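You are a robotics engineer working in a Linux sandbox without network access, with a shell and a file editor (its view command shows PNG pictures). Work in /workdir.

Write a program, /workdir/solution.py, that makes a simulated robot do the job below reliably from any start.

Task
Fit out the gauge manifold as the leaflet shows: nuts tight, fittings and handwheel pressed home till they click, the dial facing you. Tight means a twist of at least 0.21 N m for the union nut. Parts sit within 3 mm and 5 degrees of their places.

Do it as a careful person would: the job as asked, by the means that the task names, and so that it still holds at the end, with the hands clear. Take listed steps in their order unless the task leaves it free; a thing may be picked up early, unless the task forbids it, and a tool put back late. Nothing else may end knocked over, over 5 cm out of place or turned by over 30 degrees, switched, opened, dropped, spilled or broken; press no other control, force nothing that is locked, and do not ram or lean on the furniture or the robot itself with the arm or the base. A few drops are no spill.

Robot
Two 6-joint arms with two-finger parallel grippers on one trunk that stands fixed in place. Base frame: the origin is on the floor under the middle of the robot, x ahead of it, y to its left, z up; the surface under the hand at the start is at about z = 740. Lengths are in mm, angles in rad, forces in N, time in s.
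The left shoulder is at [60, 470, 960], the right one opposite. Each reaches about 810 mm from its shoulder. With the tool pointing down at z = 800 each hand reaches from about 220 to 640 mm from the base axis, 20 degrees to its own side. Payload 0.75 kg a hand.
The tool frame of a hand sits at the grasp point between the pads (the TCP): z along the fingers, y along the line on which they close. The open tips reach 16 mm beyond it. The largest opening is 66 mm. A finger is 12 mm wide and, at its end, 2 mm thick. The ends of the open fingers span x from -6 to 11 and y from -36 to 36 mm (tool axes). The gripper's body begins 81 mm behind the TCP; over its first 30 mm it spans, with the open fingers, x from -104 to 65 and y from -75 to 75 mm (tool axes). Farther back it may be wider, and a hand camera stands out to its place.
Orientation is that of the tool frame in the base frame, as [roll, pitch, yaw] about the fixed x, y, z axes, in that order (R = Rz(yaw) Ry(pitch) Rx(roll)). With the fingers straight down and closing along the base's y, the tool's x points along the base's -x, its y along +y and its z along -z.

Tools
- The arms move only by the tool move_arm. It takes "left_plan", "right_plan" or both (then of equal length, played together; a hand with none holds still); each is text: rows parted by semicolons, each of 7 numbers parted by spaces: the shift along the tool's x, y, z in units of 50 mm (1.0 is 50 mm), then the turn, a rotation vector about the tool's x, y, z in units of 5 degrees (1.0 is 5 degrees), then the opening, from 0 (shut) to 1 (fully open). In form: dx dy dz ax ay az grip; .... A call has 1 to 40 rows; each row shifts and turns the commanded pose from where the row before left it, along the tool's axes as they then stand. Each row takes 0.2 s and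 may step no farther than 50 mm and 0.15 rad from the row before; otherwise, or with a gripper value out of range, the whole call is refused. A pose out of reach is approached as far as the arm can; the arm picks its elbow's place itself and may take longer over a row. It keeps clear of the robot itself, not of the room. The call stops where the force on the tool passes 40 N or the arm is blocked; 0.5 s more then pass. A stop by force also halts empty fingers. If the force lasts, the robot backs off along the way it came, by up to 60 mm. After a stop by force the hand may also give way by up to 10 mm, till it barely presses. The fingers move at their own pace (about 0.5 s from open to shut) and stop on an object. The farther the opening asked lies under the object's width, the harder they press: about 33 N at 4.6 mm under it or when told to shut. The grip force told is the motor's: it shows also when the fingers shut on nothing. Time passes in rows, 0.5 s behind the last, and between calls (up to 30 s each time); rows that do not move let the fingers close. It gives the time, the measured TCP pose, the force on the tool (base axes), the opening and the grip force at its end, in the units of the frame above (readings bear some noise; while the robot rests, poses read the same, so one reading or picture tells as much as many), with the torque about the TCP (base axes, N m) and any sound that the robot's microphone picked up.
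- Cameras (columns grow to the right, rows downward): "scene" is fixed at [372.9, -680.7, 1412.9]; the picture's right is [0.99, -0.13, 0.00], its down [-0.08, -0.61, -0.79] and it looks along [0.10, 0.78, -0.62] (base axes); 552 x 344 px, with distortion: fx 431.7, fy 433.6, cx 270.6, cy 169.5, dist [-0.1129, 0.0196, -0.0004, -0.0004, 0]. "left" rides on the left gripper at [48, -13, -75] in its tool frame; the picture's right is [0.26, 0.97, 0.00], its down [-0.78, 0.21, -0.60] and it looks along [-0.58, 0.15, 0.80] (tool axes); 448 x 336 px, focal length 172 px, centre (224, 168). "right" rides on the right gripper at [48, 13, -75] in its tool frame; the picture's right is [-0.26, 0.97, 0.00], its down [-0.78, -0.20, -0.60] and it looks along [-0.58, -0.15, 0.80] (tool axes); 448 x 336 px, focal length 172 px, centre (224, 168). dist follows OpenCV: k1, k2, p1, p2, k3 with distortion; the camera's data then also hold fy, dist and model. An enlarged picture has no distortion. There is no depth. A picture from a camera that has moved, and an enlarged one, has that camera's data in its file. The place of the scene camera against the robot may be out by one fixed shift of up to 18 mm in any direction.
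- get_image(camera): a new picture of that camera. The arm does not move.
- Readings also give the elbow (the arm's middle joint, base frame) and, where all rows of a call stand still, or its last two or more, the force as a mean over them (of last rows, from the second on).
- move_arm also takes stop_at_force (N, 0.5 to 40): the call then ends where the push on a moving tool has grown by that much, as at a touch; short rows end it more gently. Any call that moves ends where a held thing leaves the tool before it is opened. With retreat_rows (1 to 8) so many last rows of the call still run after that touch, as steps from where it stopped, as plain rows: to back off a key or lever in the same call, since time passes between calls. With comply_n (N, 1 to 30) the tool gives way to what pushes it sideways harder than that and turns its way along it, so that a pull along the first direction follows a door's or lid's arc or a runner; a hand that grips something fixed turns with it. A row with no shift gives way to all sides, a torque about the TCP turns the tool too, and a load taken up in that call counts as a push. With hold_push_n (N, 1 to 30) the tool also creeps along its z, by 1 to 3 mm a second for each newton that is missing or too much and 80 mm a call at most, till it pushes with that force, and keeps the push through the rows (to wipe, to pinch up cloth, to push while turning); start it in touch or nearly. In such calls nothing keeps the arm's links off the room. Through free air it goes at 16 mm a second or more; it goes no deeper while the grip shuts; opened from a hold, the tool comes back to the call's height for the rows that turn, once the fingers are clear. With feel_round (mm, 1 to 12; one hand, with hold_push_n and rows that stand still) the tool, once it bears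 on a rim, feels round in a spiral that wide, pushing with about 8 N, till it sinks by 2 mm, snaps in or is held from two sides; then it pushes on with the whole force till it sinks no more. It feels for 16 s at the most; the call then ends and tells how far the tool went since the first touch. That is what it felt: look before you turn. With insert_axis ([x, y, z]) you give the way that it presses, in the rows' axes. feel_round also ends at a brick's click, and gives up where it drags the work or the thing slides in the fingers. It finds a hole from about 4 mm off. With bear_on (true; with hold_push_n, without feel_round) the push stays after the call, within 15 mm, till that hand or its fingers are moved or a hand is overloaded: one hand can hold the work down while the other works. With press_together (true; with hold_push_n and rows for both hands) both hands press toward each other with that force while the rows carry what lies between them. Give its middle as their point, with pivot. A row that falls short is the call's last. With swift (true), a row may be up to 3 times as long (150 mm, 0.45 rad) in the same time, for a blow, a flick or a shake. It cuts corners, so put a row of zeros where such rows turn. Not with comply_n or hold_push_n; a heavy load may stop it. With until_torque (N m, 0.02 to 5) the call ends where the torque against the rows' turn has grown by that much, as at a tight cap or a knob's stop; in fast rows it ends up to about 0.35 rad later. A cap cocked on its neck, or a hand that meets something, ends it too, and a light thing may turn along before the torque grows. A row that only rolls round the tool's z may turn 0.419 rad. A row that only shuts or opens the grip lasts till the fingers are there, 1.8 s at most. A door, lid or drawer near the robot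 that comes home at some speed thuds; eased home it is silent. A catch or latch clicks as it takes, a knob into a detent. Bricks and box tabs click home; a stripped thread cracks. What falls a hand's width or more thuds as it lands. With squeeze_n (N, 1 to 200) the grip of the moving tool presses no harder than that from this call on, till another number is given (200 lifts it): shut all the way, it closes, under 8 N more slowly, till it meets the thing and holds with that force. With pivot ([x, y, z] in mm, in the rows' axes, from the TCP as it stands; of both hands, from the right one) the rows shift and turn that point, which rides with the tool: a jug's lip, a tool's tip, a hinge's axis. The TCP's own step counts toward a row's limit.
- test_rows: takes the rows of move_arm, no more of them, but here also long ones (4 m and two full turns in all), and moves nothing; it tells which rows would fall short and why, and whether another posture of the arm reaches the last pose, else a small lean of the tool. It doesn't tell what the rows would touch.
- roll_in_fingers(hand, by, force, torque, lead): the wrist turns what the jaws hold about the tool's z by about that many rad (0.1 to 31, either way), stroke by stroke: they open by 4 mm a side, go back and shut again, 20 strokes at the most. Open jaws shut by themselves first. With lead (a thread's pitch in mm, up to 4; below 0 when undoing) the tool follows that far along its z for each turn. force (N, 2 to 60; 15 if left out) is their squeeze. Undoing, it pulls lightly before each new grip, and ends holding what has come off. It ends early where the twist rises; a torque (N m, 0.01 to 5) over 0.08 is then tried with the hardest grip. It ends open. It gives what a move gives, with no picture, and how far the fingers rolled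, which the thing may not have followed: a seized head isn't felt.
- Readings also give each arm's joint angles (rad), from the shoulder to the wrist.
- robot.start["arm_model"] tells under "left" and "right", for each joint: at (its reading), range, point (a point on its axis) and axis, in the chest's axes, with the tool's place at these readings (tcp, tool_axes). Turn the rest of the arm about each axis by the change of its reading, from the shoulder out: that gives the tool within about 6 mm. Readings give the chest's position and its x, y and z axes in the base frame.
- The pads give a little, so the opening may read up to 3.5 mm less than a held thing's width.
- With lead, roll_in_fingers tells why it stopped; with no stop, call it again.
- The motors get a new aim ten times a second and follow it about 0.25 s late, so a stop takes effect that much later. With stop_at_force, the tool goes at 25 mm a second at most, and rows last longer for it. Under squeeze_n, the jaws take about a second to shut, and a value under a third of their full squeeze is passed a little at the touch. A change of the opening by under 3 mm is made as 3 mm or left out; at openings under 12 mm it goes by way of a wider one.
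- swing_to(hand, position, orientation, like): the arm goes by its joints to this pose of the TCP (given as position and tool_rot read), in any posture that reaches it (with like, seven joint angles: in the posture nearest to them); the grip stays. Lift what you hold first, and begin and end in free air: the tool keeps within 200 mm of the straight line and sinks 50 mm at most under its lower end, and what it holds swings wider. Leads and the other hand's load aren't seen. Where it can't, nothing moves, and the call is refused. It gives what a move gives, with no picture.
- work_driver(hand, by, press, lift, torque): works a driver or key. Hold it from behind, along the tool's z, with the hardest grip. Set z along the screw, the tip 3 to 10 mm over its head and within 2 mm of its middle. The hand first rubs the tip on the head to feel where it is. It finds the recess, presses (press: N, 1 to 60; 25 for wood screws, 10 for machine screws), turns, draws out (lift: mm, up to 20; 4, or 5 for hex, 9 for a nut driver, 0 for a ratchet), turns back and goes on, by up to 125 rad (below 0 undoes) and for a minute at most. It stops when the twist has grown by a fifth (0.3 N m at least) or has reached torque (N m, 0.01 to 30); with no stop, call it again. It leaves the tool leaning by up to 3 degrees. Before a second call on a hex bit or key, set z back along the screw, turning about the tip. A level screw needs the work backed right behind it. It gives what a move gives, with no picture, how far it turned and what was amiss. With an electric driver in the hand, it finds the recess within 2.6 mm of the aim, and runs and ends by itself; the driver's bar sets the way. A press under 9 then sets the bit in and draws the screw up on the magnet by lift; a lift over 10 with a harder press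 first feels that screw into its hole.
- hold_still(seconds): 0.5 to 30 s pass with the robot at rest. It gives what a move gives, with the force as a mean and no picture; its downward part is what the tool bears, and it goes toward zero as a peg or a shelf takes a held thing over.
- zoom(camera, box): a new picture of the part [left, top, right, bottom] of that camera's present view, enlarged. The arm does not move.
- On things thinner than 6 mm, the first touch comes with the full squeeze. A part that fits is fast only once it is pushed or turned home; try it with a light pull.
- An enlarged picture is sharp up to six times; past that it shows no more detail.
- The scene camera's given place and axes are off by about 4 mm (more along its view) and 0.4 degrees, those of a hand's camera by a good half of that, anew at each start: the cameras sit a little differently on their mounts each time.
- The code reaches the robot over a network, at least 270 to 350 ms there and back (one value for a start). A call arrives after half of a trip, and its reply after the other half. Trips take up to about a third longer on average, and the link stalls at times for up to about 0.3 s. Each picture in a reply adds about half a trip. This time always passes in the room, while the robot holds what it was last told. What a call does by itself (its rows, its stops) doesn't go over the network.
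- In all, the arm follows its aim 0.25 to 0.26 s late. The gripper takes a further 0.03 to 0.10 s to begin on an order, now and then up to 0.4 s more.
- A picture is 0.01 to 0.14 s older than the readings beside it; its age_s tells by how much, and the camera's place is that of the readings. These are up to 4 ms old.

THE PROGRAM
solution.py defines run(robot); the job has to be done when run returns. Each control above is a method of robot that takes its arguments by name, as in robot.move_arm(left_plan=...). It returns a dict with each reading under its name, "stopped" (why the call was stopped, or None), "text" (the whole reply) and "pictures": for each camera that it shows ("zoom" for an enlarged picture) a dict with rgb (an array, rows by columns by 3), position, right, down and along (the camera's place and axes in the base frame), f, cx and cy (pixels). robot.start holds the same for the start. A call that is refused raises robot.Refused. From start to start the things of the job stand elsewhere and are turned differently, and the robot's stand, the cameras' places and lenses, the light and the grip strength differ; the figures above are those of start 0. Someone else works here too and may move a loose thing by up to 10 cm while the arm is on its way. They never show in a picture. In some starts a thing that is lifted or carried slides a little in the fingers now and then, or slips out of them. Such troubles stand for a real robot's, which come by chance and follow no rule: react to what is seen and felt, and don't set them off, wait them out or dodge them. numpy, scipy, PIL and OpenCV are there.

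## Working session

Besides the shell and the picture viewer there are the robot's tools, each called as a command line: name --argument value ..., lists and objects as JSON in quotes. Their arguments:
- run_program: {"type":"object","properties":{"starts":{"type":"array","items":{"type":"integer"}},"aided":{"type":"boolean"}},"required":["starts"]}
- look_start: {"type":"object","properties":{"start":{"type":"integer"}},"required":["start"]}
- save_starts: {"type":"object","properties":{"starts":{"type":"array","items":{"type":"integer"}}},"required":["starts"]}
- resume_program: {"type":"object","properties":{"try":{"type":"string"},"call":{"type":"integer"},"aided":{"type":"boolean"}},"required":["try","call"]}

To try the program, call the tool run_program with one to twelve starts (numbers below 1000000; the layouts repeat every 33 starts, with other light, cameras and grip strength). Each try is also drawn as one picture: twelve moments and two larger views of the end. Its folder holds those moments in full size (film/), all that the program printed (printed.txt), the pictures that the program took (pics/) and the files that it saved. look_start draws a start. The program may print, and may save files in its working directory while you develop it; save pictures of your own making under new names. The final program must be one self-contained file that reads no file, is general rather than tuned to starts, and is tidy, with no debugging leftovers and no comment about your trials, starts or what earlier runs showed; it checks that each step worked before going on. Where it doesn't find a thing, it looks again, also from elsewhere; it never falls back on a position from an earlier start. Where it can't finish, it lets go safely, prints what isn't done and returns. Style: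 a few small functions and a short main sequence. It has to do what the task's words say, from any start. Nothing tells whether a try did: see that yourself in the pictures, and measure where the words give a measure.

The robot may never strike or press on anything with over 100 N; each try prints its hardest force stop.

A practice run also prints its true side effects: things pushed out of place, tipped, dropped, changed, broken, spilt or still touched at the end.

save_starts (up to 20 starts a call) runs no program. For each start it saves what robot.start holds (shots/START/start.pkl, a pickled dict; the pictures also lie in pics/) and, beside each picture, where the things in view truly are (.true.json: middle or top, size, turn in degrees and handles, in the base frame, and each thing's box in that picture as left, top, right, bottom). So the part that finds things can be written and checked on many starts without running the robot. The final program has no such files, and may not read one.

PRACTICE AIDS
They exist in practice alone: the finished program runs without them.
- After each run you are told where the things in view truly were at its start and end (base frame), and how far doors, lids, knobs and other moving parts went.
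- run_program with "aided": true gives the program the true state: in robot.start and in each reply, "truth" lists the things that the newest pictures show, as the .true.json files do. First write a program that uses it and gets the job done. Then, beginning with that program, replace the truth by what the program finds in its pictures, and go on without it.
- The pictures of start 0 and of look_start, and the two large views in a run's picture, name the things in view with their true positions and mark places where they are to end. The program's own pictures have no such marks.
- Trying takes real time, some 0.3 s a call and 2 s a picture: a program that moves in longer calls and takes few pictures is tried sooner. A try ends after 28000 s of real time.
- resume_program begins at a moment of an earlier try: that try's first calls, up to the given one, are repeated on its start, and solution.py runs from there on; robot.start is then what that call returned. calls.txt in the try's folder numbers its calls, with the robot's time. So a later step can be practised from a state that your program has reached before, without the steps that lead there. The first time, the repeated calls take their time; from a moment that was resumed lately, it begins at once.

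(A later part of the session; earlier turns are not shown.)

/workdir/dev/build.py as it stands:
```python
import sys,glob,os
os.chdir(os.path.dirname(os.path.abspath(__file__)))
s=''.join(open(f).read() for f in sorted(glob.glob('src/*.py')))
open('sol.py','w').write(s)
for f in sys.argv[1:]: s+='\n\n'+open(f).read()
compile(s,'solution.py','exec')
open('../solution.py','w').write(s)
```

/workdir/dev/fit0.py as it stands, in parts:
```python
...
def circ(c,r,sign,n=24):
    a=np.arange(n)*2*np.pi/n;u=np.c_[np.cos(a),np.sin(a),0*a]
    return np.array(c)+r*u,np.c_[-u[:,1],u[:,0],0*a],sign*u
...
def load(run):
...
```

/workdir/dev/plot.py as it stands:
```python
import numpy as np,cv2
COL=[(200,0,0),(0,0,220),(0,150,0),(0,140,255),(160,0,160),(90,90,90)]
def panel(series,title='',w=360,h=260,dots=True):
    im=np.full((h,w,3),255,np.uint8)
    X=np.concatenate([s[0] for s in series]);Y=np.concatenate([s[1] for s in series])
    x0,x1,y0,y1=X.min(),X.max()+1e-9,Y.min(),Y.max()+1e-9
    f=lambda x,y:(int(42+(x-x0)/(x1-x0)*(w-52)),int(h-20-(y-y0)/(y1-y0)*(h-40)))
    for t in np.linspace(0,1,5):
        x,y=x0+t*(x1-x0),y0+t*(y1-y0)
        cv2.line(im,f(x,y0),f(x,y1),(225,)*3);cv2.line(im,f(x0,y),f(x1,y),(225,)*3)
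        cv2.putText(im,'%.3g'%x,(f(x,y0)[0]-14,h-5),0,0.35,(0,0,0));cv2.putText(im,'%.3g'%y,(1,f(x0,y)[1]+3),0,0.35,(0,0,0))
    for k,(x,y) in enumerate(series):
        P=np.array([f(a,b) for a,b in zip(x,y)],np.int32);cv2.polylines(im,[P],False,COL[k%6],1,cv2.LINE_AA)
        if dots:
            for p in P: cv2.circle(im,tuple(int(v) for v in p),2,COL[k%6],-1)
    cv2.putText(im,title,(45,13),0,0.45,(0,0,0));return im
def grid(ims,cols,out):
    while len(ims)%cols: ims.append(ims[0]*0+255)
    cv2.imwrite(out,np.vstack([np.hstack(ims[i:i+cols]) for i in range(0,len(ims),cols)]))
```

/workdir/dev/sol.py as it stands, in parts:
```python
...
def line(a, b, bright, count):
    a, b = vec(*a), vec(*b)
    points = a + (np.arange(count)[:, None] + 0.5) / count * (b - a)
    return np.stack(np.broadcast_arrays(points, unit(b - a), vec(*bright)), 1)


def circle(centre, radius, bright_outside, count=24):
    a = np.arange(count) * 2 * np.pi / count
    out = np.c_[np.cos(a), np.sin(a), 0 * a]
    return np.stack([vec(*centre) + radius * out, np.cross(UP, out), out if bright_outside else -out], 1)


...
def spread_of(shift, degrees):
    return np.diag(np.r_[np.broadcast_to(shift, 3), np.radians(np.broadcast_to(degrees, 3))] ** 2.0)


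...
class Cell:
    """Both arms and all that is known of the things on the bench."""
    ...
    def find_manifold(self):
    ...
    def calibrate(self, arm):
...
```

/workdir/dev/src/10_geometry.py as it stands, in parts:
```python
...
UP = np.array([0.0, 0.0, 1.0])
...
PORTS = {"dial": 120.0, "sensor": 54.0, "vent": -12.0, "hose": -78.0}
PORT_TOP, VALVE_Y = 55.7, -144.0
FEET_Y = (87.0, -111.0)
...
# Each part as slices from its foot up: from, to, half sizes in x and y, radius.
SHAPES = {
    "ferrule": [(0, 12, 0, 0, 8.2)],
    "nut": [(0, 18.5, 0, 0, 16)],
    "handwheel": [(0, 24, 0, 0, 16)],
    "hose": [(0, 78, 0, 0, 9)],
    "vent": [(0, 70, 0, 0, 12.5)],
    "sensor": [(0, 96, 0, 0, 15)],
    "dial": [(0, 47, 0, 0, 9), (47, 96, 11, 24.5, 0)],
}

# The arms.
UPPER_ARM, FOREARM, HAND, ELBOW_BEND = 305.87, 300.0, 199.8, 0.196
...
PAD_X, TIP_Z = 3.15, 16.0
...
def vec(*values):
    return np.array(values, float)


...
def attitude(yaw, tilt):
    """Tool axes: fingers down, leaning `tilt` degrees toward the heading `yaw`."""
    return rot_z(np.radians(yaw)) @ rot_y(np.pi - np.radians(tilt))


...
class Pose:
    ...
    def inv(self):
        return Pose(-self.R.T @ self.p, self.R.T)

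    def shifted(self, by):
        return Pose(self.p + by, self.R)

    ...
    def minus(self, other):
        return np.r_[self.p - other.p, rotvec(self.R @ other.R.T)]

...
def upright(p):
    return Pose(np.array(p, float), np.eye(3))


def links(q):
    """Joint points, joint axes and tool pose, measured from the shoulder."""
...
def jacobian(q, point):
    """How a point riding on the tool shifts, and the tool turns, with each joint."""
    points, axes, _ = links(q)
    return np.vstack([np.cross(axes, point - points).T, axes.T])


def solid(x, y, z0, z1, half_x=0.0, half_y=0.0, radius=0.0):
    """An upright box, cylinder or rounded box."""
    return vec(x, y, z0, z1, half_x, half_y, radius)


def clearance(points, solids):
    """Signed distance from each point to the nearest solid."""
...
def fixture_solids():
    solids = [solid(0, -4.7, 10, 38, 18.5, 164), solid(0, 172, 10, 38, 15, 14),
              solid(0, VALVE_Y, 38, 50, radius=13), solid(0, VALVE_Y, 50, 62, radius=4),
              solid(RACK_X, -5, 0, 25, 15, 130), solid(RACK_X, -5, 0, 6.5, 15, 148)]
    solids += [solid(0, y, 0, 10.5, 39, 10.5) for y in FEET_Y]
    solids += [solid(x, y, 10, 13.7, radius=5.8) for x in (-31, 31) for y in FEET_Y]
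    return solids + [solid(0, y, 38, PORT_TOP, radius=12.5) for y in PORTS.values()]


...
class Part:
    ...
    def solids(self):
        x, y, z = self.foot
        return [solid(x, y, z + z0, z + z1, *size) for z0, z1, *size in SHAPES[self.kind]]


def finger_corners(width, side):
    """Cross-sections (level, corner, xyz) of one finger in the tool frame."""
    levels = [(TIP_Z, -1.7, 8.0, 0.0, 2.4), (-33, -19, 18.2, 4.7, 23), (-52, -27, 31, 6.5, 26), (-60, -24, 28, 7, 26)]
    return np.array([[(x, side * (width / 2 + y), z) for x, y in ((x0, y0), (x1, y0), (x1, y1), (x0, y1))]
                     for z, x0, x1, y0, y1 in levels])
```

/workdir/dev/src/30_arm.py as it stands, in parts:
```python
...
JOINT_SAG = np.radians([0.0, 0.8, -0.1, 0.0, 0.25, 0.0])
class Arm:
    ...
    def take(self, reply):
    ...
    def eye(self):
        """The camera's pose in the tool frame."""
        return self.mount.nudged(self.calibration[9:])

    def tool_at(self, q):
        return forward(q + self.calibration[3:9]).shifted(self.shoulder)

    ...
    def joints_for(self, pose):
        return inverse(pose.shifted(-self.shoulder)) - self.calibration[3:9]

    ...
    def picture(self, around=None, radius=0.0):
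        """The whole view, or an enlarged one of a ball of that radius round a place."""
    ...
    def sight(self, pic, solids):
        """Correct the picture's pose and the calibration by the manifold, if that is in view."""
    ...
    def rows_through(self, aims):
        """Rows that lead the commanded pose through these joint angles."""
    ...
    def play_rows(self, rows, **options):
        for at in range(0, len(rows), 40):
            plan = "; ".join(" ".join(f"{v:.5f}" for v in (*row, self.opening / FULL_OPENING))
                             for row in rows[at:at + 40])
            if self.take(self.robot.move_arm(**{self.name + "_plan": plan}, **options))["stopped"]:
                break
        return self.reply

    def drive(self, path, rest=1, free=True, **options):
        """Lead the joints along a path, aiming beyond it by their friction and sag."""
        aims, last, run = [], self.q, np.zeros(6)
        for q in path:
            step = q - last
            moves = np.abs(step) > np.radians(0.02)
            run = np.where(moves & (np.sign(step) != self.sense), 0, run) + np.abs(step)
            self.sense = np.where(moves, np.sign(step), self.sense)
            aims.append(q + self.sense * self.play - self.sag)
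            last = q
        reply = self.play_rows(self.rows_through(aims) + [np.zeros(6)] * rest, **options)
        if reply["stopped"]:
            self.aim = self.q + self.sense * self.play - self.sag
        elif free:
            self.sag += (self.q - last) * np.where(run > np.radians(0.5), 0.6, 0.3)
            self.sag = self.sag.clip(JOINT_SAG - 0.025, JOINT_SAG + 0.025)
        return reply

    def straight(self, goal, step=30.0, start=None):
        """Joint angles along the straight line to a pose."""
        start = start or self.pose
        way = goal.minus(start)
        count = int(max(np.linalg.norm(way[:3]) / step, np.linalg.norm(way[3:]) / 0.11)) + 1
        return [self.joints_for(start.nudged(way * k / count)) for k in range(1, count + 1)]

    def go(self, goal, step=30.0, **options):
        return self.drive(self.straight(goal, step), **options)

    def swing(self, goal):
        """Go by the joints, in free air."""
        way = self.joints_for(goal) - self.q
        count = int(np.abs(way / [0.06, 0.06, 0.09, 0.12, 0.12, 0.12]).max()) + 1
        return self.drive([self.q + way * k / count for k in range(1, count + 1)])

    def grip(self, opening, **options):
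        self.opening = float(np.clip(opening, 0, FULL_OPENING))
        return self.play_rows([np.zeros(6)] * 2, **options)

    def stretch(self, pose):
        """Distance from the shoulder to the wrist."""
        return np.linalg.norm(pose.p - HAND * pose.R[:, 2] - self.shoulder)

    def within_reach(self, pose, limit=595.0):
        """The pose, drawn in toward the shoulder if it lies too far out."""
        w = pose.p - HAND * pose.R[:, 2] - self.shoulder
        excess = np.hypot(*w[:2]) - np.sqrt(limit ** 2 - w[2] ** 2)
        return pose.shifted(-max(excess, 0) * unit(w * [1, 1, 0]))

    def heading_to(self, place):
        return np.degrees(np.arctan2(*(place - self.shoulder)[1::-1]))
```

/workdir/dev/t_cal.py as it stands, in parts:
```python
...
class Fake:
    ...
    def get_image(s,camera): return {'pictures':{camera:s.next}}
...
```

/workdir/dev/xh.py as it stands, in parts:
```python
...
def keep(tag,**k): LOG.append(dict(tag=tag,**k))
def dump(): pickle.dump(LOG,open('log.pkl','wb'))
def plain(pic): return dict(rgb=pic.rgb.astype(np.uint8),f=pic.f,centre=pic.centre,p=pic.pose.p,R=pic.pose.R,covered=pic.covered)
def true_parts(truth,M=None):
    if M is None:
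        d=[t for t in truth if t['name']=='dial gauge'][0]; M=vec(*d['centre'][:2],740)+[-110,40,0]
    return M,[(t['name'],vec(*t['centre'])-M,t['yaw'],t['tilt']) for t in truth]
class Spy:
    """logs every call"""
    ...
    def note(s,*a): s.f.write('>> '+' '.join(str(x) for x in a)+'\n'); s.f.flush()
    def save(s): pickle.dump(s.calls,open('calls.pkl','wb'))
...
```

```bash
cd /workdir; python3 - <<'E'
import pickle,cv2,numpy as np
L=pickle.load(open('runs/011_start6/log.pkl','rb'))
ims=[cv2.rotate(l['pic']['rgb'],cv2.ROTATE_180)[...,::-1].copy() for l in L]
print(ims[0].shape)
import sys; sys.path.insert(0,'dev'); from plot import grid
grid(ims[:10],4,'/tmp/a.png'); grid(ims[10:],2,'/tmp/b.png')
E
```

```text
(336, 448, 3)
```

View /tmp/a.png

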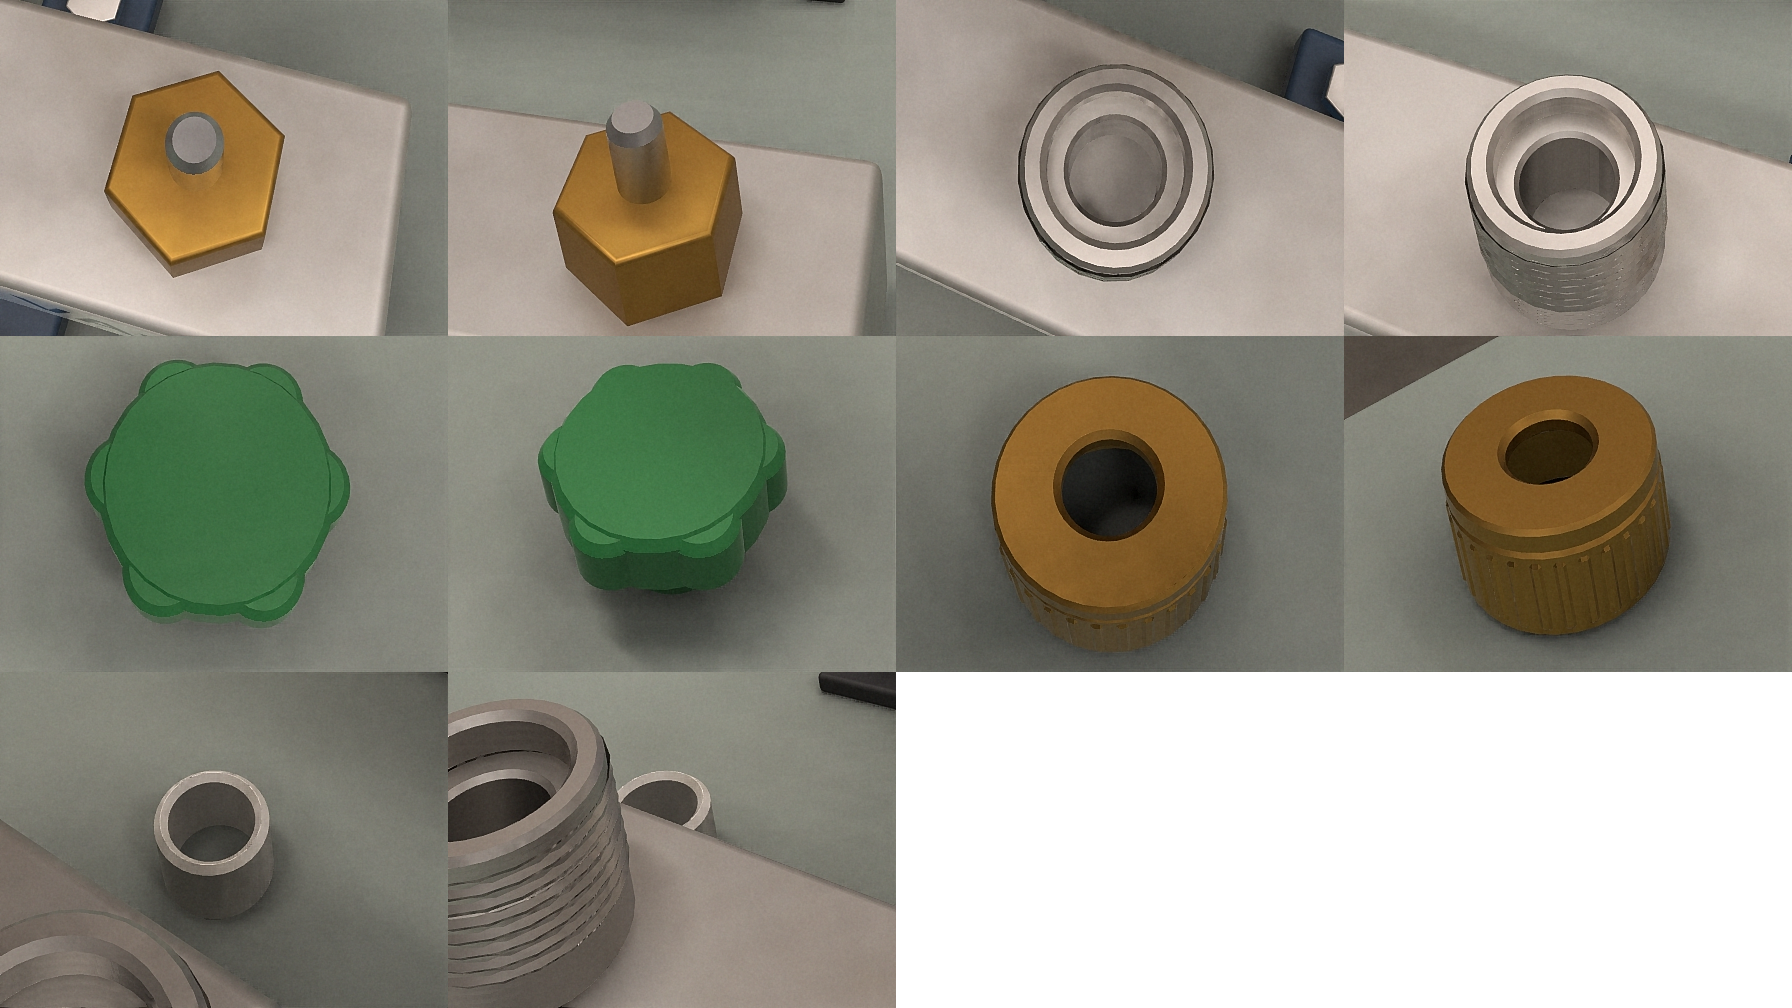

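View /tmp/b.png

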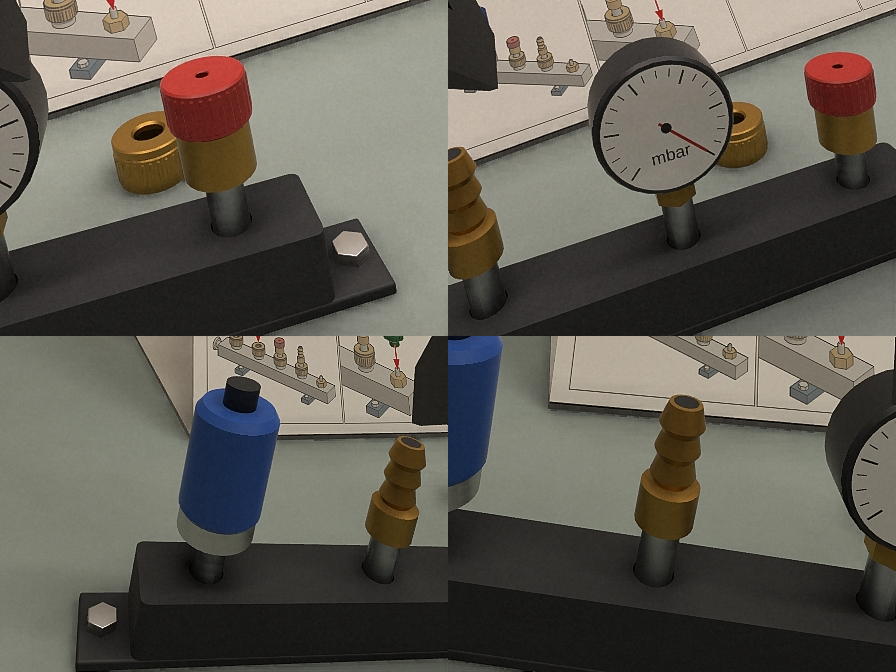

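```bash
cd /workdir; cat > dev/unwarp.py <<'E'
import pickle,cv2,numpy as np,sys
sys.path.insert(0,'/workdir/dev'); from plot import grid
def unwarp(pic,axis,z0,z1,half,s,step=5):
    d=np.r_[axis[:2]-pic['p'][:2],0]; d/=np.linalg.norm(d); side=np.array([d[1],-d[0],0])
    u,z=np.meshgrid(np.arange(-half,half,1/s),np.arange(z1,z0,-1/s))
    P=np.r_[axis[:2],0]+u[...,None]*side+z[...,None]*[0,0,1]
    l=(P-pic['p'])@pic['R']; uv=(pic['centre']+pic['f']*l[...,:2]/l[...,2:]).astype(np.float32)
    im=cv2.remap(pic['rgb'],uv[...,0],uv[...,1],cv2.INTER_CUBIC)[...,::-1].copy()
    im=(255*(im/255.)**0.7).astype(np.uint8); o=im.copy()
    for v in range(int(np.ceil(z0/step))*step,int(z1),step): y=int((z1-v)*s); cv2.line(o,(0,y),(9999,y),(255,255,0),1); cv2.putText(im,str(v),(0,y+4),0,0.4,(0,0,255)); cv2.putText(o,str(v),(0,y+4),0,0.4,(0,0,255))
    for v in range(-(half//step)*step,half,step): x=int((v+half)*s); cv2.line(o,(x,0),(x,9999),(255,255,0) if v else (0,0,255),1)
    return cv2.addWeighted(im,0.65,o,0.35,0)
if __name__=='__main__':
    L=pickle.load(open('/workdir/runs/011_start6/log.pkl','rb'))
    grid([unwarp(L[i]['pic'],np.array(L[i]['t'],float),15,110,28,7) for i in(10,11,12,13)],4,'/tmp/b.png')
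    ims=[unwarp(L[1]['pic'],np.array([0,-144.]),35,75,20,11),unwarp(L[3]['pic'],np.array([0,-78.]),30,70,20,11)]
    ims+=[unwarp(L[i]['pic'],np.array(L[i]['t'],float),-8,32,20,11) for i in(5,7)]
    grid(ims,4,'/tmp/a.png')
E
python3 dev/unwarp.py
```

```text
(no output)
```

View /tmp/a.png

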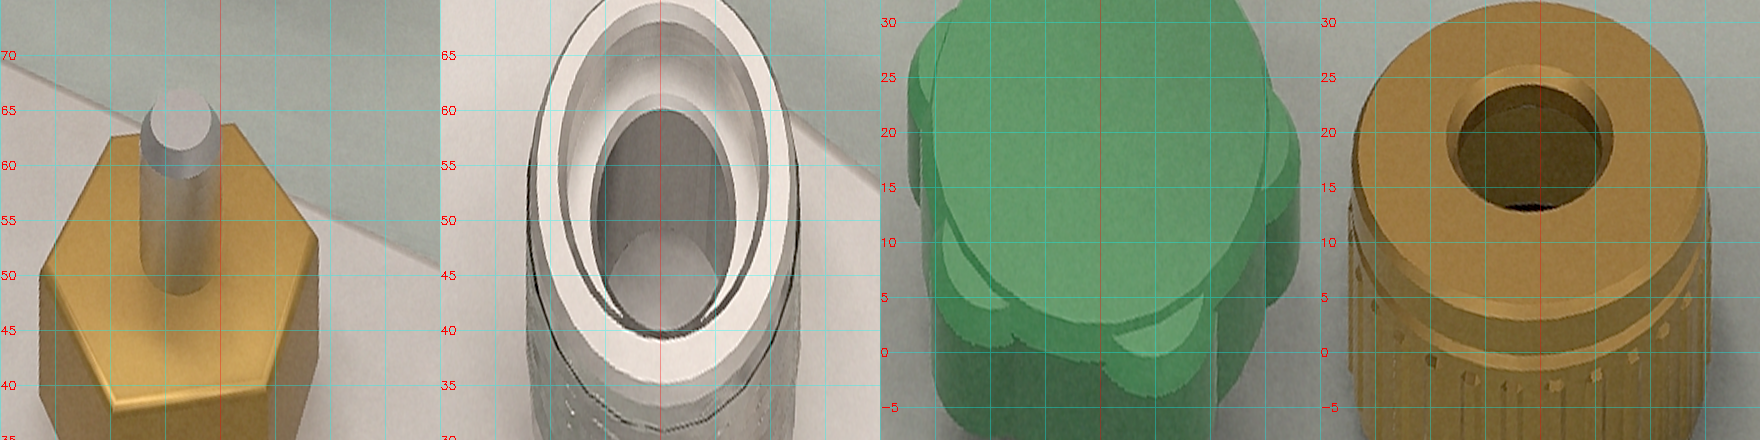

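View /tmp/b.png

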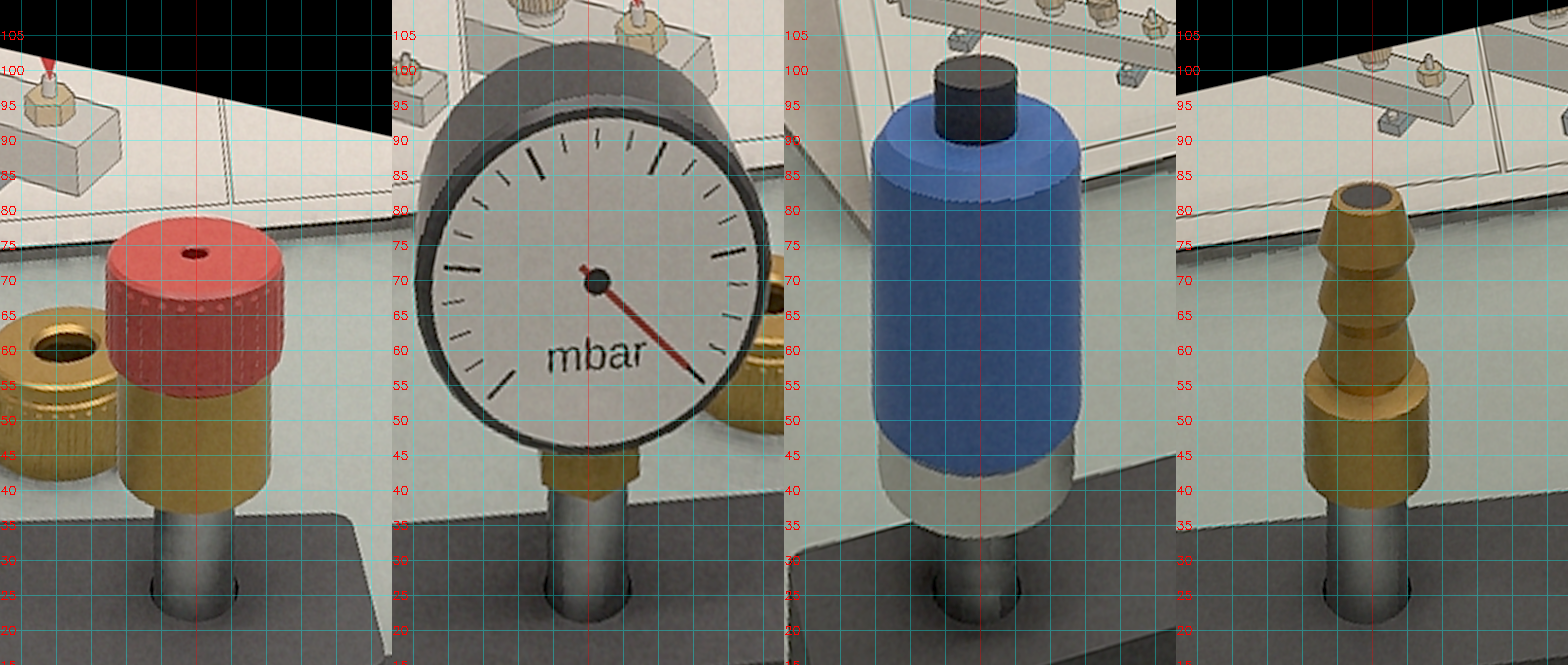

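```bash
cd /workdir; cat > dev/circ.py <<'E'
import pickle,cv2,numpy as np,sys
from scipy.optimize import minimize
from scipy.ndimage import map_coordinates,gaussian_filter
np.set_printoptions(precision=2,suppress=True,linewidth=170)
def proj(pic,P): l=(P-pic['p'])@pic['R']; return pic['centre']+pic['f']*l[...,:2]/l[...,2:]
def ring(c,r,n=90): a=np.arange(n)*2*np.pi/n; return np.r_[c]+r*np.c_[np.cos(a),np.sin(a),0*a]
def fitc(pics,x0,free=(0,1,2,3),far=False):
    x=np.array(x0,float); free=list(free)
    for s in (4,2,1):
        G=[np.sqrt(sum(gaussian_filter(p['rgb'].astype(float),(s,s,0),order=o)**2 for o in((1,0,0),(0,1,0))).sum(2)) for p in pics]
        def cost(v):
            y=x.copy();y[free]=v;t=0
            for p,g in zip(pics,G):
                P=ring(y[:3],y[3])
                if far: P=P[(P-y[:3])[:,:2]@(y[:2]-p['p'][:2])>0]
                uv=proj(p,P); t+=np.sqrt(map_coordinates(g,uv.T[::-1],order=1)).mean()
            return -t
        v=x[free]; x[free]=minimize(cost,v,method='Nelder-Mead',options=dict(initial_simplex=np.vstack([v,v+0.08*s*np.eye(len(v))]),xatol=0.005)).x
    return x
def draw(p,cs):
    im=cv2.resize(p['rgb'][...,::-1],None,fx=2,fy=2,interpolation=cv2.INTER_CUBIC)
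    for c in cs:
        for uv in proj(p,ring(c[:3],c[3],40)): cv2.circle(im,tuple(np.round((uv+.5)*2-.5).astype(int)),1,(255,0,255),-1)
    return im
if __name__=='__main__':
    L=[l['pic'] for l in pickle.load(open('/workdir/runs/011_start6/log.pkl','rb'))]
    # stem top by triangulation
    A=[];b=[]
    for p,uv in((L[0],(447-194,335-139)),(L[1],(447-(632-448),335-117))):
        d=p['R']@np.r_[(np.array(uv)-p['centre'])/p['f'],1];d/=np.linalg.norm(d);Q=np.eye(3)-np.outer(d,d);A.append(Q);b.append(Q@p['p'])
    c=np.linalg.lstsq(np.vstack(A),np.concatenate(b),rcond=None)[0];print(c)
    s=fitc(L[:2],[*c,2.7]);print('stem top',s); s2=fitc(L[:2],s+[0,0,-1.5,1],(2,3));print(s2)
    P=[fitc(L[2:4],x) for x in([0,-78,55.7,11.5],[0,-78,55.7,9.5])]+[fitc(L[2:4],x,(2,3),True) for x in([0,-78,54.7,8.5],[0,-78,50,8.5],[0,-78,50,7.3],[0,-78,49,6.5],[0,-78,38,6.5])]
    print(np.array(P))
    cv2.imwrite('/tmp/a.png',np.hstack([draw(L[1],[s,s2])[150:600,150:700],draw(L[3],P)[100:550,200:750]]))
E
python3 dev/circ.py
```

```text
[   0.3  -139.87   62.12]
stem top [   0.26 -139.88   62.29    2.79]
[   0.26 -139.88   60.8     3.8 ]
[[  0.22 -78.18  56.31  11.36]
 [  0.23 -78.18  56.32   9.52]
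 [  0.   -78.    58.2    8.38]
 [  0.   -78.    46.32  10.67]
 [  0.   -78.    49.13   7.14]
 [  0.   -78.    49.13   7.14]
 [  0.   -78.    29.73  10.61]]
```

View /tmp/a.png

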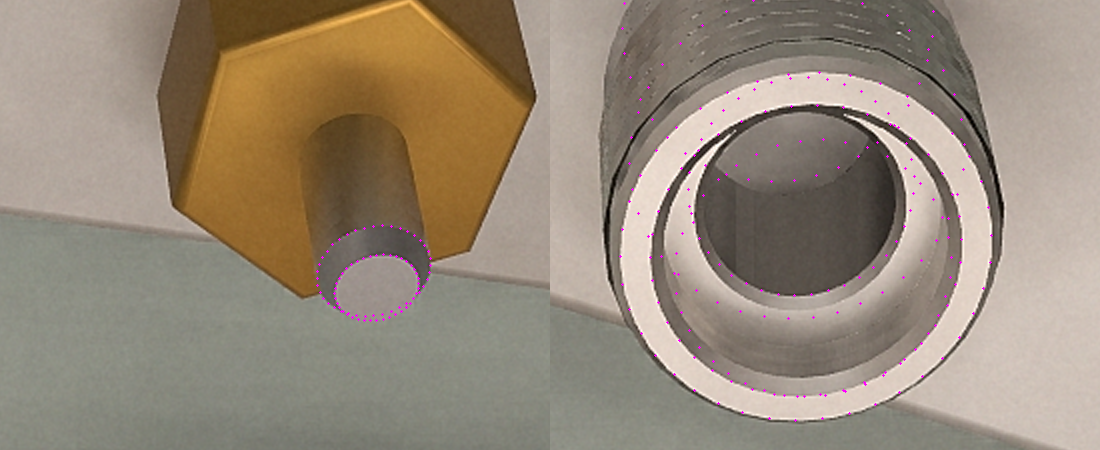

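```bash
cd /workdir
python3 - <<'E'
p='/workdir/dev/src/10_geometry.py'; s=open(p).read()
s=s.replace("PORT_TOP, VALVE_Y = 55.7, -144.0","PORT_TOP, VALVE_Y, STEM_TOP = 56.0, -140.0, 62.0")
a=s.index('SHAPES = {'); b=s.index('# The arms.')
s=s[:a]+'''SHAPES = {
    "ferrule": [(0, 12, 0, 0, 8)],
    "nut": [(0, 18.5, 0, 0, 16)],
    "handwheel": [(0, 24, 0, 0, 18)],
    "hose": [(0, 38, 0, 0, 6), (38, 51, 0, 0, 9), (51, 78, 0, 0, 7)],
    "vent": [(0, 38, 0, 0, 6), (38, 70, 0, 0, 12.5)],
    "sensor": [(0, 38, 0, 0, 6), (38, 88, 0, 0, 15), (88, 96, 0, 0, 6)],
    "dial": [(0, 47, 0, 0, 7), (47, 96, 11, 17, 0), (54, 89, 11, 24.5, 0)],
}

'''+s[b:]
s=s.replace('''              solid(0, VALVE_Y, 38, 50, radius=13), solid(0, VALVE_Y, 50, 62, radius=4),''','''              solid(0, VALVE_Y, 38, 50, radius=13), solid(0, VALVE_Y, 50, STEM_TOP, radius=4),''')
s=s.rstrip()+'''


def lattice(xs, ys, zs):
    return np.stack(np.meshgrid(xs, ys, zs), -1).reshape(-1, 3).astype(float)


def hand_points(width, side):
    """Points on the fingers, and on the gripper's body and camera, in the tool frame."""
    fingers = []
    for corners in (finger_corners(width, 1), finger_corners(width, -1)):
        rings = np.concatenate([np.linspace(corners[0], corners[1], 9)[:-1], corners[1:]])
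        fingers.append(np.concatenate([np.linspace(rings, np.roll(rings, 1, 1), 4)[:-1]]).reshape(-1, 3))
    body = [lattice(np.linspace(-25, 30, 5), np.linspace(-75, 75, 11), [-73]),
            lattice([30], np.linspace(-75, 75, 11), [-88, -103]),
            lattice(np.linspace(-104, -38, 6), np.linspace(-22, 22, 4), [-88]),
            lattice([42, 53, 65], -side * vec(2, 13, 24), [-68, -80, -92]),
            lattice([32], [-25, 0, 25], np.arange(-118, -215, -15))]
    return np.concatenate(fingers), np.concatenate(body)


'''
open(p,'w').write(s)

p='/workdir/dev/src/30_arm.py'; s=open(p).read()
a=s.index('    def drive('); b=s.index('    def straight(')
s=s[:a]+'''    def drive(self, path, rest=1, free=True, **options):
        """Lead the joints along a path, aiming beyond it by their friction and sag."""
        aims, last, run = [self.aim], self.q, np.zeros(6)
        for q in path:
            step = q - last
            moves = np.abs(step) > np.radians(0.015)
            run = np.where(moves & (np.sign(step) != self.sense), 0, run) + np.abs(step) * moves
            self.sense = np.where(moves, np.sign(step), self.sense)
            aims.append(np.where(run > 0, q + self.sense * self.play - self.sag, aims[-1]))
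            last = q
        reply = self.play_rows(self.rows_through(aims[1:]) + [np.zeros(6)] * rest, **options)
        if reply["stopped"]:
            self.aim = self.q + self.sense * self.play - self.sag
        elif free:
            self.sag += (self.q - last) * np.where(run > np.radians(0.5), 0.6, 0.7 * (run > 0))
            self.sag = self.sag.clip(JOINT_SAG - 0.025, JOINT_SAG + 0.025)
        return reply

    def toward(self, goal, point, q=None):
        """Joint angles near q that bring a point of the tool to its place in the goal pose.

        The tool may lean a little, so that the stiff shoulder need not turn back.
        """
        q = self.q if q is None else q
        pose = self.tool_at(q)
        miss = np.r_[goal @ point - pose @ point, goal.minus(pose)[3:]]
        J = jacobian(q + self.calibration[3:9], pose @ point - self.shoulder)
        weight = np.linalg.inv(spread_of([0.1, 0.1, 0.5], 1.0))
        for shoulder in (2.0, 1e-4):
            effort = np.diag(np.radians([2.0, shoulder, 2.0, 0.3, 1.0, 0.5]) ** -2)
            step = np.linalg.solve(J.T @ weight @ J + effort, J.T @ weight @ miss)
            if step[1] * self.sense[1] >= 0:
                break
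        return q + step

    def settle(self, goal, point, tolerance=0.4):
        """Bring a point of the tool exactly over its place in the goal pose; tell how far off it is."""
        for _ in range(10):
            miss = goal @ point - self.pose @ point
            if np.hypot(*miss[:2]) < tolerance and miss[2] > -1.0:
                break
            self.drive([self.toward(goal, point)])
        return goal @ point - self.pose @ point

'''+s[b:]
open(p,'w').write(s)
E
cat > dev/src/45_plan.py <<'E'


# ---------------------------------------------------------------- planning

SURROUNDINGS = [solid(0, 0, -100, 0, 1000, 1000)] + [
    solid(330 + 0.3 * z, -60, z, 280, 100, 400) for z in range(0, 280, 40)]


def holding(point, yaw, tilt, pad_z):
    """The tool pose that has this point between its pads."""
    R = attitude(yaw, tilt)
    return Pose(point - R @ vec(PAD_X, 0, pad_z), R)


def comfortable(arm, pose, limit=598.0):
    q = arm.joints_for(pose)
    return arm.stretch(pose) <= limit and 0.25 < q[4] < 2.1 and abs(q[3]) < 1.5 and abs(q[5]) < 2.8


def room_for(arm, pose, width, solids):
    """Clearance of the fingers, and of the rest of the hand and the forearm."""
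    fingers, body = hand_points(width, arm.side)
    joints = links(arm.joints_for(pose) + arm.calibration[3:9])[0] + arm.shoulder
    forearm = clearance(np.linspace(joints[2], joints[3], 12), solids).min() - 35
    return clearance(pose @ fingers, solids).min(), min(clearance(pose @ body, solids).min(), forearm)


def load_points(arm):
    """Points on the held part, in the tool frame."""
    part, grasp = arm.held
    rings = [circle((0, 0, z), np.hypot(half_x, half_y) + radius, True, 10)[:, 0]
             for z0, z1, half_x, half_y, radius in SHAPES[part.kind] for z in np.linspace(z0, z1, 3)]
    return grasp @ np.concatenate(rings)


def path_room(arm, path, solids):
    """The least clearance along a path of joint angles."""
    room = np.inf
    for q in path:
        pose = arm.tool_at(q)
        room = min(room, *room_for(arm, pose, arm.width, solids))
        if arm.held:
            room = min(room, clearance(pose @ load_points(arm), solids).min())
    return room


def by_joints(start, end):
    count = int(np.abs((end - start) / [0.05, 0.05, 0.08, 0.1, 0.1, 0.12]).max()) + 1
    return list(np.linspace(start, end, count + 1)[1:])


def route(arm, goal, solids):
    """Joint angles that lead up, across and down to the goal, as low as leaves good room."""
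    start, best = arm.pose, (-np.inf, None)
    for height in (0, 100, 130, 160, 190, 220, 250):
        over = [arm.within_reach(pose.shifted(UP * max(height - pose.p[2], rise)), 600)
                for pose, rise in ((start, 0), (goal, 12))]
        across = by_joints(arm.joints_for(over[0]), arm.joints_for(over[1]))
        up, down = arm.straight(over[0], 25), arm.straight(goal, 10, over[1])
        room = min(path_room(arm, across, solids) - 10, path_room(arm, up + down, solids) + 4)
        if room > best[0]:
            best = room, up + across + down
        if room > 6:
            break
    return best
E
cat > dev/e4.py <<'E'
def travel(c,a,goal,but=None):
    room,path=route(a,goal,c.solids(but or (a.held and a.held[0]))+SURROUNDINGS)
    a.robot.note('travel room',room,len(path)); a.drive(path)
def snap(a,tag,t,r):
    keep(tag,pic=plain(a.picture(t,r)),t=t,tool=(a.pose.p,a.pose.R))
def status(a,tag):
    r=a.reply; n=a.name
    s=f"{tag}: t{r['t']} p{a.pose.p} w{a.width} F{r.get(n+'_mean force',r[n+'_wrist_force'])} T{r[n+'_ft_torque']} g{r[n+'_finger_force']} {r['stopped']}"
    a.robot.note(s); print(s)
def setup(robot):
    robot=Spy(robot); c=Cell(robot); M,T=true_parts(robot.start['truth'])
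    for n,p,_,_ in T:
        k=n.split()[-1]
        if k in('ferrule','nut','handwheel'): c.parts.append(Part(k,vec(p[0],p[1],0)))
    c.find_manifold(); return robot,c,M
def nearest(c,kind,p): return min((x for x in c.parts if x.kind==kind),key=lambda x:np.linalg.norm(x.foot-p))
def pick(c,a,part,h,yaw,tilt,pad_z,opening,lift=25):
    g=holding(part.foot+UP*h,yaw,tilt,pad_z); pt=vec(PAD_X,0,pad_z)
    a.opening=opening; travel(c,a,g.shifted(UP*(SHAPES[part.kind][-1][1]-h+18)))
    a.sight(a.picture(),c.solids()); snap(a,'over',part.foot+UP*h,25)
    a.go(g.shifted(UP*4),step=6); m=a.settle(g,pt); print('settle',m)
    a.grip(0); status(a,'grip'); a.held=(part,a.pose.inv()@upright(part.foot)); snap(a,'grip',part.foot+UP*h,25)
    a.go(a.pose.shifted(UP*lift),step=8); status(a,'lift'); snap(a,'lift',a.pose@pt,25)
def over(c,a,foot,yaw,tilt,clear=6):
    part,grasp=a.held; R=attitude(yaw,tilt); g=Pose(foot-R@grasp.p,R)
    travel(c,a,g.shifted(UP*(clear+12))); a.sight(a.picture(),c.solids())
    a.go(g.shifted(UP*(clear+3)),step=4); m=a.settle(g.shifted(UP*clear),grasp.p,0.3); print('settle',m); snap(a,'above',foot,25)
    return g
def lower(a,g,pt,dz,step=1.5,**k):
    q=a.q; path=[]; z0=(a.pose@pt-g@pt)[2]
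    for z in np.linspace(z0,dz,int((z0-dz)/step)+2)[1:]:
        q=a.toward(g.shifted(UP*z),pt,q); q=a.toward(g.shifted(UP*z),pt,q); path.append(q)
    return a.drive(path,free=False,**k)
def run(robot):
    robot,c,M=setup(robot); a=c.arms[1]; c.calibrate(a)
    port=vec(0,-78,56); yaw=a.heading_to(port)
    f=nearest(c,'ferrule',vec(-56,-62,0))
    pick(c,a,f,9,a.heading_to(f.foot),0,12,30)
    g=over(c,a,port,yaw,0,4); pt=a.held[1].p
    lower(a,g,pt,-3.5); status(a,'lowered'); print('foot',a.pose@pt-port); snap(a,'in',port,25)
    a.grip(26); a.held=None; f.foot=port-6*UP; a.go(a.pose.shifted(UP*25),step=8); snap(a,'out',port,25)
    n=nearest(c,'nut',vec(-62,-201,0)); 
    global PAD_X; PAD_X=0.0
    pick(c,a,n,11,a.heading_to(n.foot),0,9,48)
    g=over(c,a,port+6*UP,yaw,0,3); pt=a.held[1].p
    lower(a,g,pt,-7); status(a,'lowered'); print('foot',a.pose@pt-port)
    for dz in(-10,-13,-16):
        a.drive([a.toward(g.shifted(UP*dz),pt)],free=False,rest=2); status(a,'lowered'); print('foot',a.pose@pt-port)
    snap(a,'in',port,30); a.grip(40); status(a,'open'); snap(a,'open',port,30)
    a.take(robot.get_image(camera='scene')) if 0 else robot.get_image(camera='scene')
    print([(t['name'],t['centre'],t['tilt']) for t in robot.truth if abs(t['centre'][0]-460)<5])
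    dump(); robot.save()
E
python3 dev/build.py xh.py e4.py
```

```text
(no output)
```

run_program --starts '[6]' --aided true

```text
start 6: the program ran to its end; ended at 103 s after 72 calls; force stops 0; side effects: none; picture: runs/012_start6/film.png
truly, at the start (base frame, mm): sealing ferrule middle [505.0, 42.0, 746.0], turned -94.0 degrees; sealing ferrule middle [475.0, 118.0, 746.0], turned 54.0 degrees; sealing ferrule middle [431.0, -76.0, 746.0], turned -143.0 degrees; sealing ferrule middle [404.0, -162.0, 746.0], turned -110.0 degrees; union nut middle [296.0, 97.0, 749.0], turned -69.0 degrees; dial gauge middle [570.0, -140.0, 792.0], turned -90.0 degrees; union nut middle [649.0, -186.0, 749.0], turned -71.0 degrees; vacuum sensor middle [570.0, 0.0, 792.0], turned -90.0 degrees; union nut middle [557.0, -327.0, 749.0], turned 169.0 degrees; vent fitting middle [570.0, -210.0, 779.0], turned -90.0 degrees; union nut middle [398.0, -301.0, 749.0], turned -172.0 degrees; hose nozzle middle [570.0, -70.0, 783.0], turned -90.0 degrees; valve handwheel middle [310.0, -130.0, 752.0], turned -114.0 degrees
truly, at the end (base frame, mm): sealing ferrule middle [505.0, 42.0, 746.0], turned -94.0 degrees; sealing ferrule middle [475.0, 118.0, 746.0], turned 54.0 degrees; sealing ferrule middle [431.0, -76.0, 746.0], turned -143.0 degrees; sealing ferrule middle [459.0, -178.0, 800.0], turned -116.0 degrees; union nut middle [296.0, 97.0, 749.0], turned -69.0 degrees; dial gauge middle [570.0, -140.0, 792.0], turned -90.0 degrees; union nut middle [649.0, -186.0, 749.0], turned -71.0 degrees; vacuum sensor middle [570.0, 0.0, 792.0], turned -90.0 degrees; union nut middle [557.0, -327.0, 749.0], turned 169.0 degrees; vent fitting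 middle [570.0, -210.0, 779.0], turned -90.0 degrees; union nut middle [460.0, -178.0, 801.0], turned -162.0 degrees; hose nozzle middle [570.0, -70.0, 783.0], turned -90.0 degrees; valve handwheel middle [310.0, -130.0, 752.0], turned -114.0 degrees; leaflet middle [829.0, -213.0, 873.0], turned -82.0 degrees
settle [0.27 0.07 0.25]
grip: t35.9 p[-54.17 -59.24  20.87] w15.0 F[-4.97, -5.13, 4.07] T[-0.24, 0.25, -0.1] g33.0 None
lift: t38.2 p[-53.76 -58.52  44.76] w15.0 F[-0.6, -2.2, -6.3] T[0.18, -0.31, 0.01] g32.9 None
settle [-0.13  0.03 -0.03]
lowered: t53.6 p[  1.82 -75.67  75.09] w15.0 F[-1.5, -0.3, 7.0] T[-0.22, 0.28, -0.01] g32.8 None
foot [-0.35 -0.23 -1.77]
settle [ 0.29 -0.06 -0.16]
grip: t73.1 p[ -61.9  -200.81   20.08] w30.3 F[1.45, 1.42, 5.45] T[-0.17, 0.0, 0.02] g32.9 None
lift: t75.4 p[ -60.75 -201.07   46.2 ] w30.3 F[2.3, 1.4, -7.6] T[0.19, -0.33, -0.06] g32.4 None
settle [ 0.24 -0.18 -0.01]
lowered: t94.5 p[ -1.47 -78.9   75.34] w30.3 F[1.4, 1.4, 4.0] T[-0.14, 0.3, -0.02] g32.9 None
foot [-1.51 -1.2  -0.74]
lowered: t96.0 p[ -0.74 -78.08  71.86] w30.3 F[-3.24, -1.86, 3.14] T[-0.15, 0.23, 0.0] g32.5 None
foot [-0.75 -0.32 -4.21]
lowered: t97.4 p[ -0.57 -77.94  71.72] w30.3 F[-5.17, -3.2, 7.47] T[-0.17, 0.32, -0.01] g33.5 None
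foot [-0.56 -0.17 -4.36]
lowered: t98.8 p[ -0.51 -78.03  71.69] w30.3 F[-5.96, -3.54, 12.2] T[-0.29, 0.41, -0.02] g32.2 None
foot [-0.49 -0.25 -4.39]
open: t101.4 p[ -0.86 -77.87  72.07] w40.1 F[-4.13, -3.08, -0.14] T[-0.21, 0.31, -0.03] g0.0 None
[('sealing ferrule', [459.0, -178.0, 800.0], 0), ('union nut', [460.0, -178.0, 801.0], 0)]
```

```bash
cd /workdir; cat > dev/show.py <<'E'
import pickle,cv2,numpy as np,sys
sys.path.insert(0,'/workdir/dev'); from plot import grid
# show.py run cols scale [indices...]
L=[l for l in pickle.load(open(f'/workdir/runs/{sys.argv[1]}/log.pkl','rb')) if 'pic' in l]
idx=[int(i) for i in sys.argv[4:]] or range(len(L)); s=float(sys.argv[3]); ims=[]
for i in idx:
    im=cv2.resize(cv2.rotate(L[i]['pic']['rgb'],cv2.ROTATE_180)[...,::-1],(int(448*s),int(336*s)),interpolation=cv2.INTER_AREA)
    cv2.putText(im,f"{i} {L[i]['tag']}",(3,12),0,0.45,(0,255,255)); ims.append(im)
grid(ims,int(sys.argv[2]),'/tmp/a.png')
E
python3 dev/show.py 012_start6 4 0.75
```

```text
(no output)
```

View /tmp/a.png

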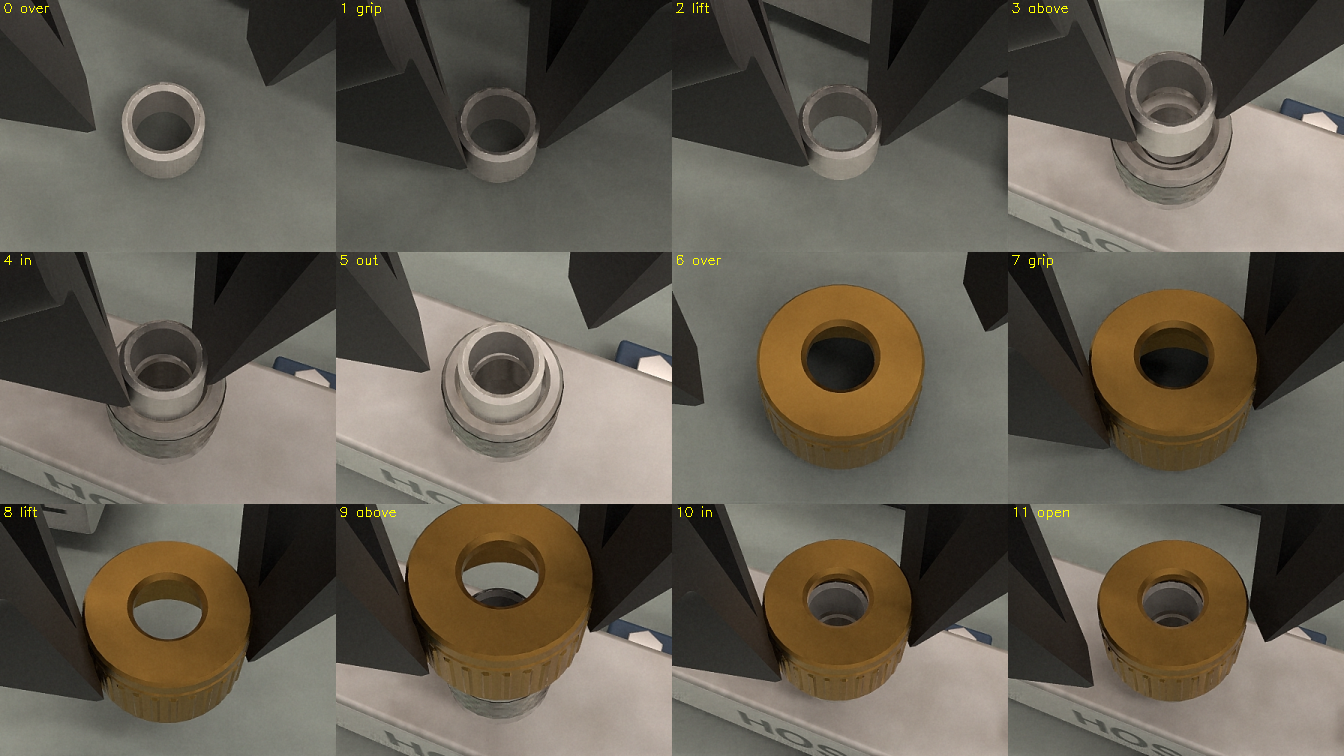

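```bash
cd /workdir; python3 - <<'E'
s=open('dev/e4.py').read()
open('dev/xm.py','w').write(s[:s.index('def run(')]+'''
def where(c,a,near=5):
    c.robot.get_image(camera=a.name); t=c.robot.truth
    print('   truth',[(x['name'].split()[-1],(vec(*x['centre'])-c.M).tolist(),x['yaw'],x['tilt']) for x in t if abs(x['centre'][0]-c.M[0])<near])
''')
s=open('dev/xm.py').read().replace("c.find_manifold(); return","c.M=M; c.find_manifold(); return"); open('dev/xm.py','w').write(s)
E
cat > dev/e4.py <<'E'
def run(robot):
    robot,c,M=setup(robot); a=c.arms[1]; c.calibrate(a)
    port=vec(0,-78,56); yaw=a.heading_to(port)
    f=nearest(c,'ferrule',vec(-56,-62,0))
    pick(c,a,f,9,a.heading_to(f.foot),0,14,30)
    g=over(c,a,port,yaw,0,4); pt=a.held[1].p
    lower(a,g,pt,-3.5); print('foot',a.pose@pt-port)
    for dz in(-6,-9,-12,-16,-20):
        a.drive([a.toward(g.shifted(UP*dz),pt)],free=False,rest=2); status(a,'lowered'); print('foot',a.pose@pt-port)
    a.grip(26); a.held=None; f.foot=port-6*UP; a.go(a.pose.shifted(UP*25),step=8); snap(a,'out',port,25); where(c,a)
    n=nearest(c,'nut',vec(-62,-201,0)); 
    global PAD_X; PAD_X=0.0
    pick(c,a,n,11,a.heading_to(n.foot),0,9,48)
    g=over(c,a,port+6*UP,yaw,0,3); pt=a.held[1].p
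    lower(a,g,pt,-7)
    for dz in(-10,-13,-16):
        a.drive([a.toward(g.shifted(UP*dz),pt)],free=False,rest=2); print('foot',a.pose@pt-port)
    where(c,a)
    for i in range(5):
        r=a.take(robot.roll_in_fingers(hand='right',by=6.0,force=15,torque=0.3,lead=1.5)); status(a,'roll'); where(c,a)
        print(r['text'].split('chest axes')[1][55:])
    snap(a,'open',port,30)
    dump(); robot.save()
E
python3 dev/build.py xh.py xm.py e4.py
```

```text
(no output)
```

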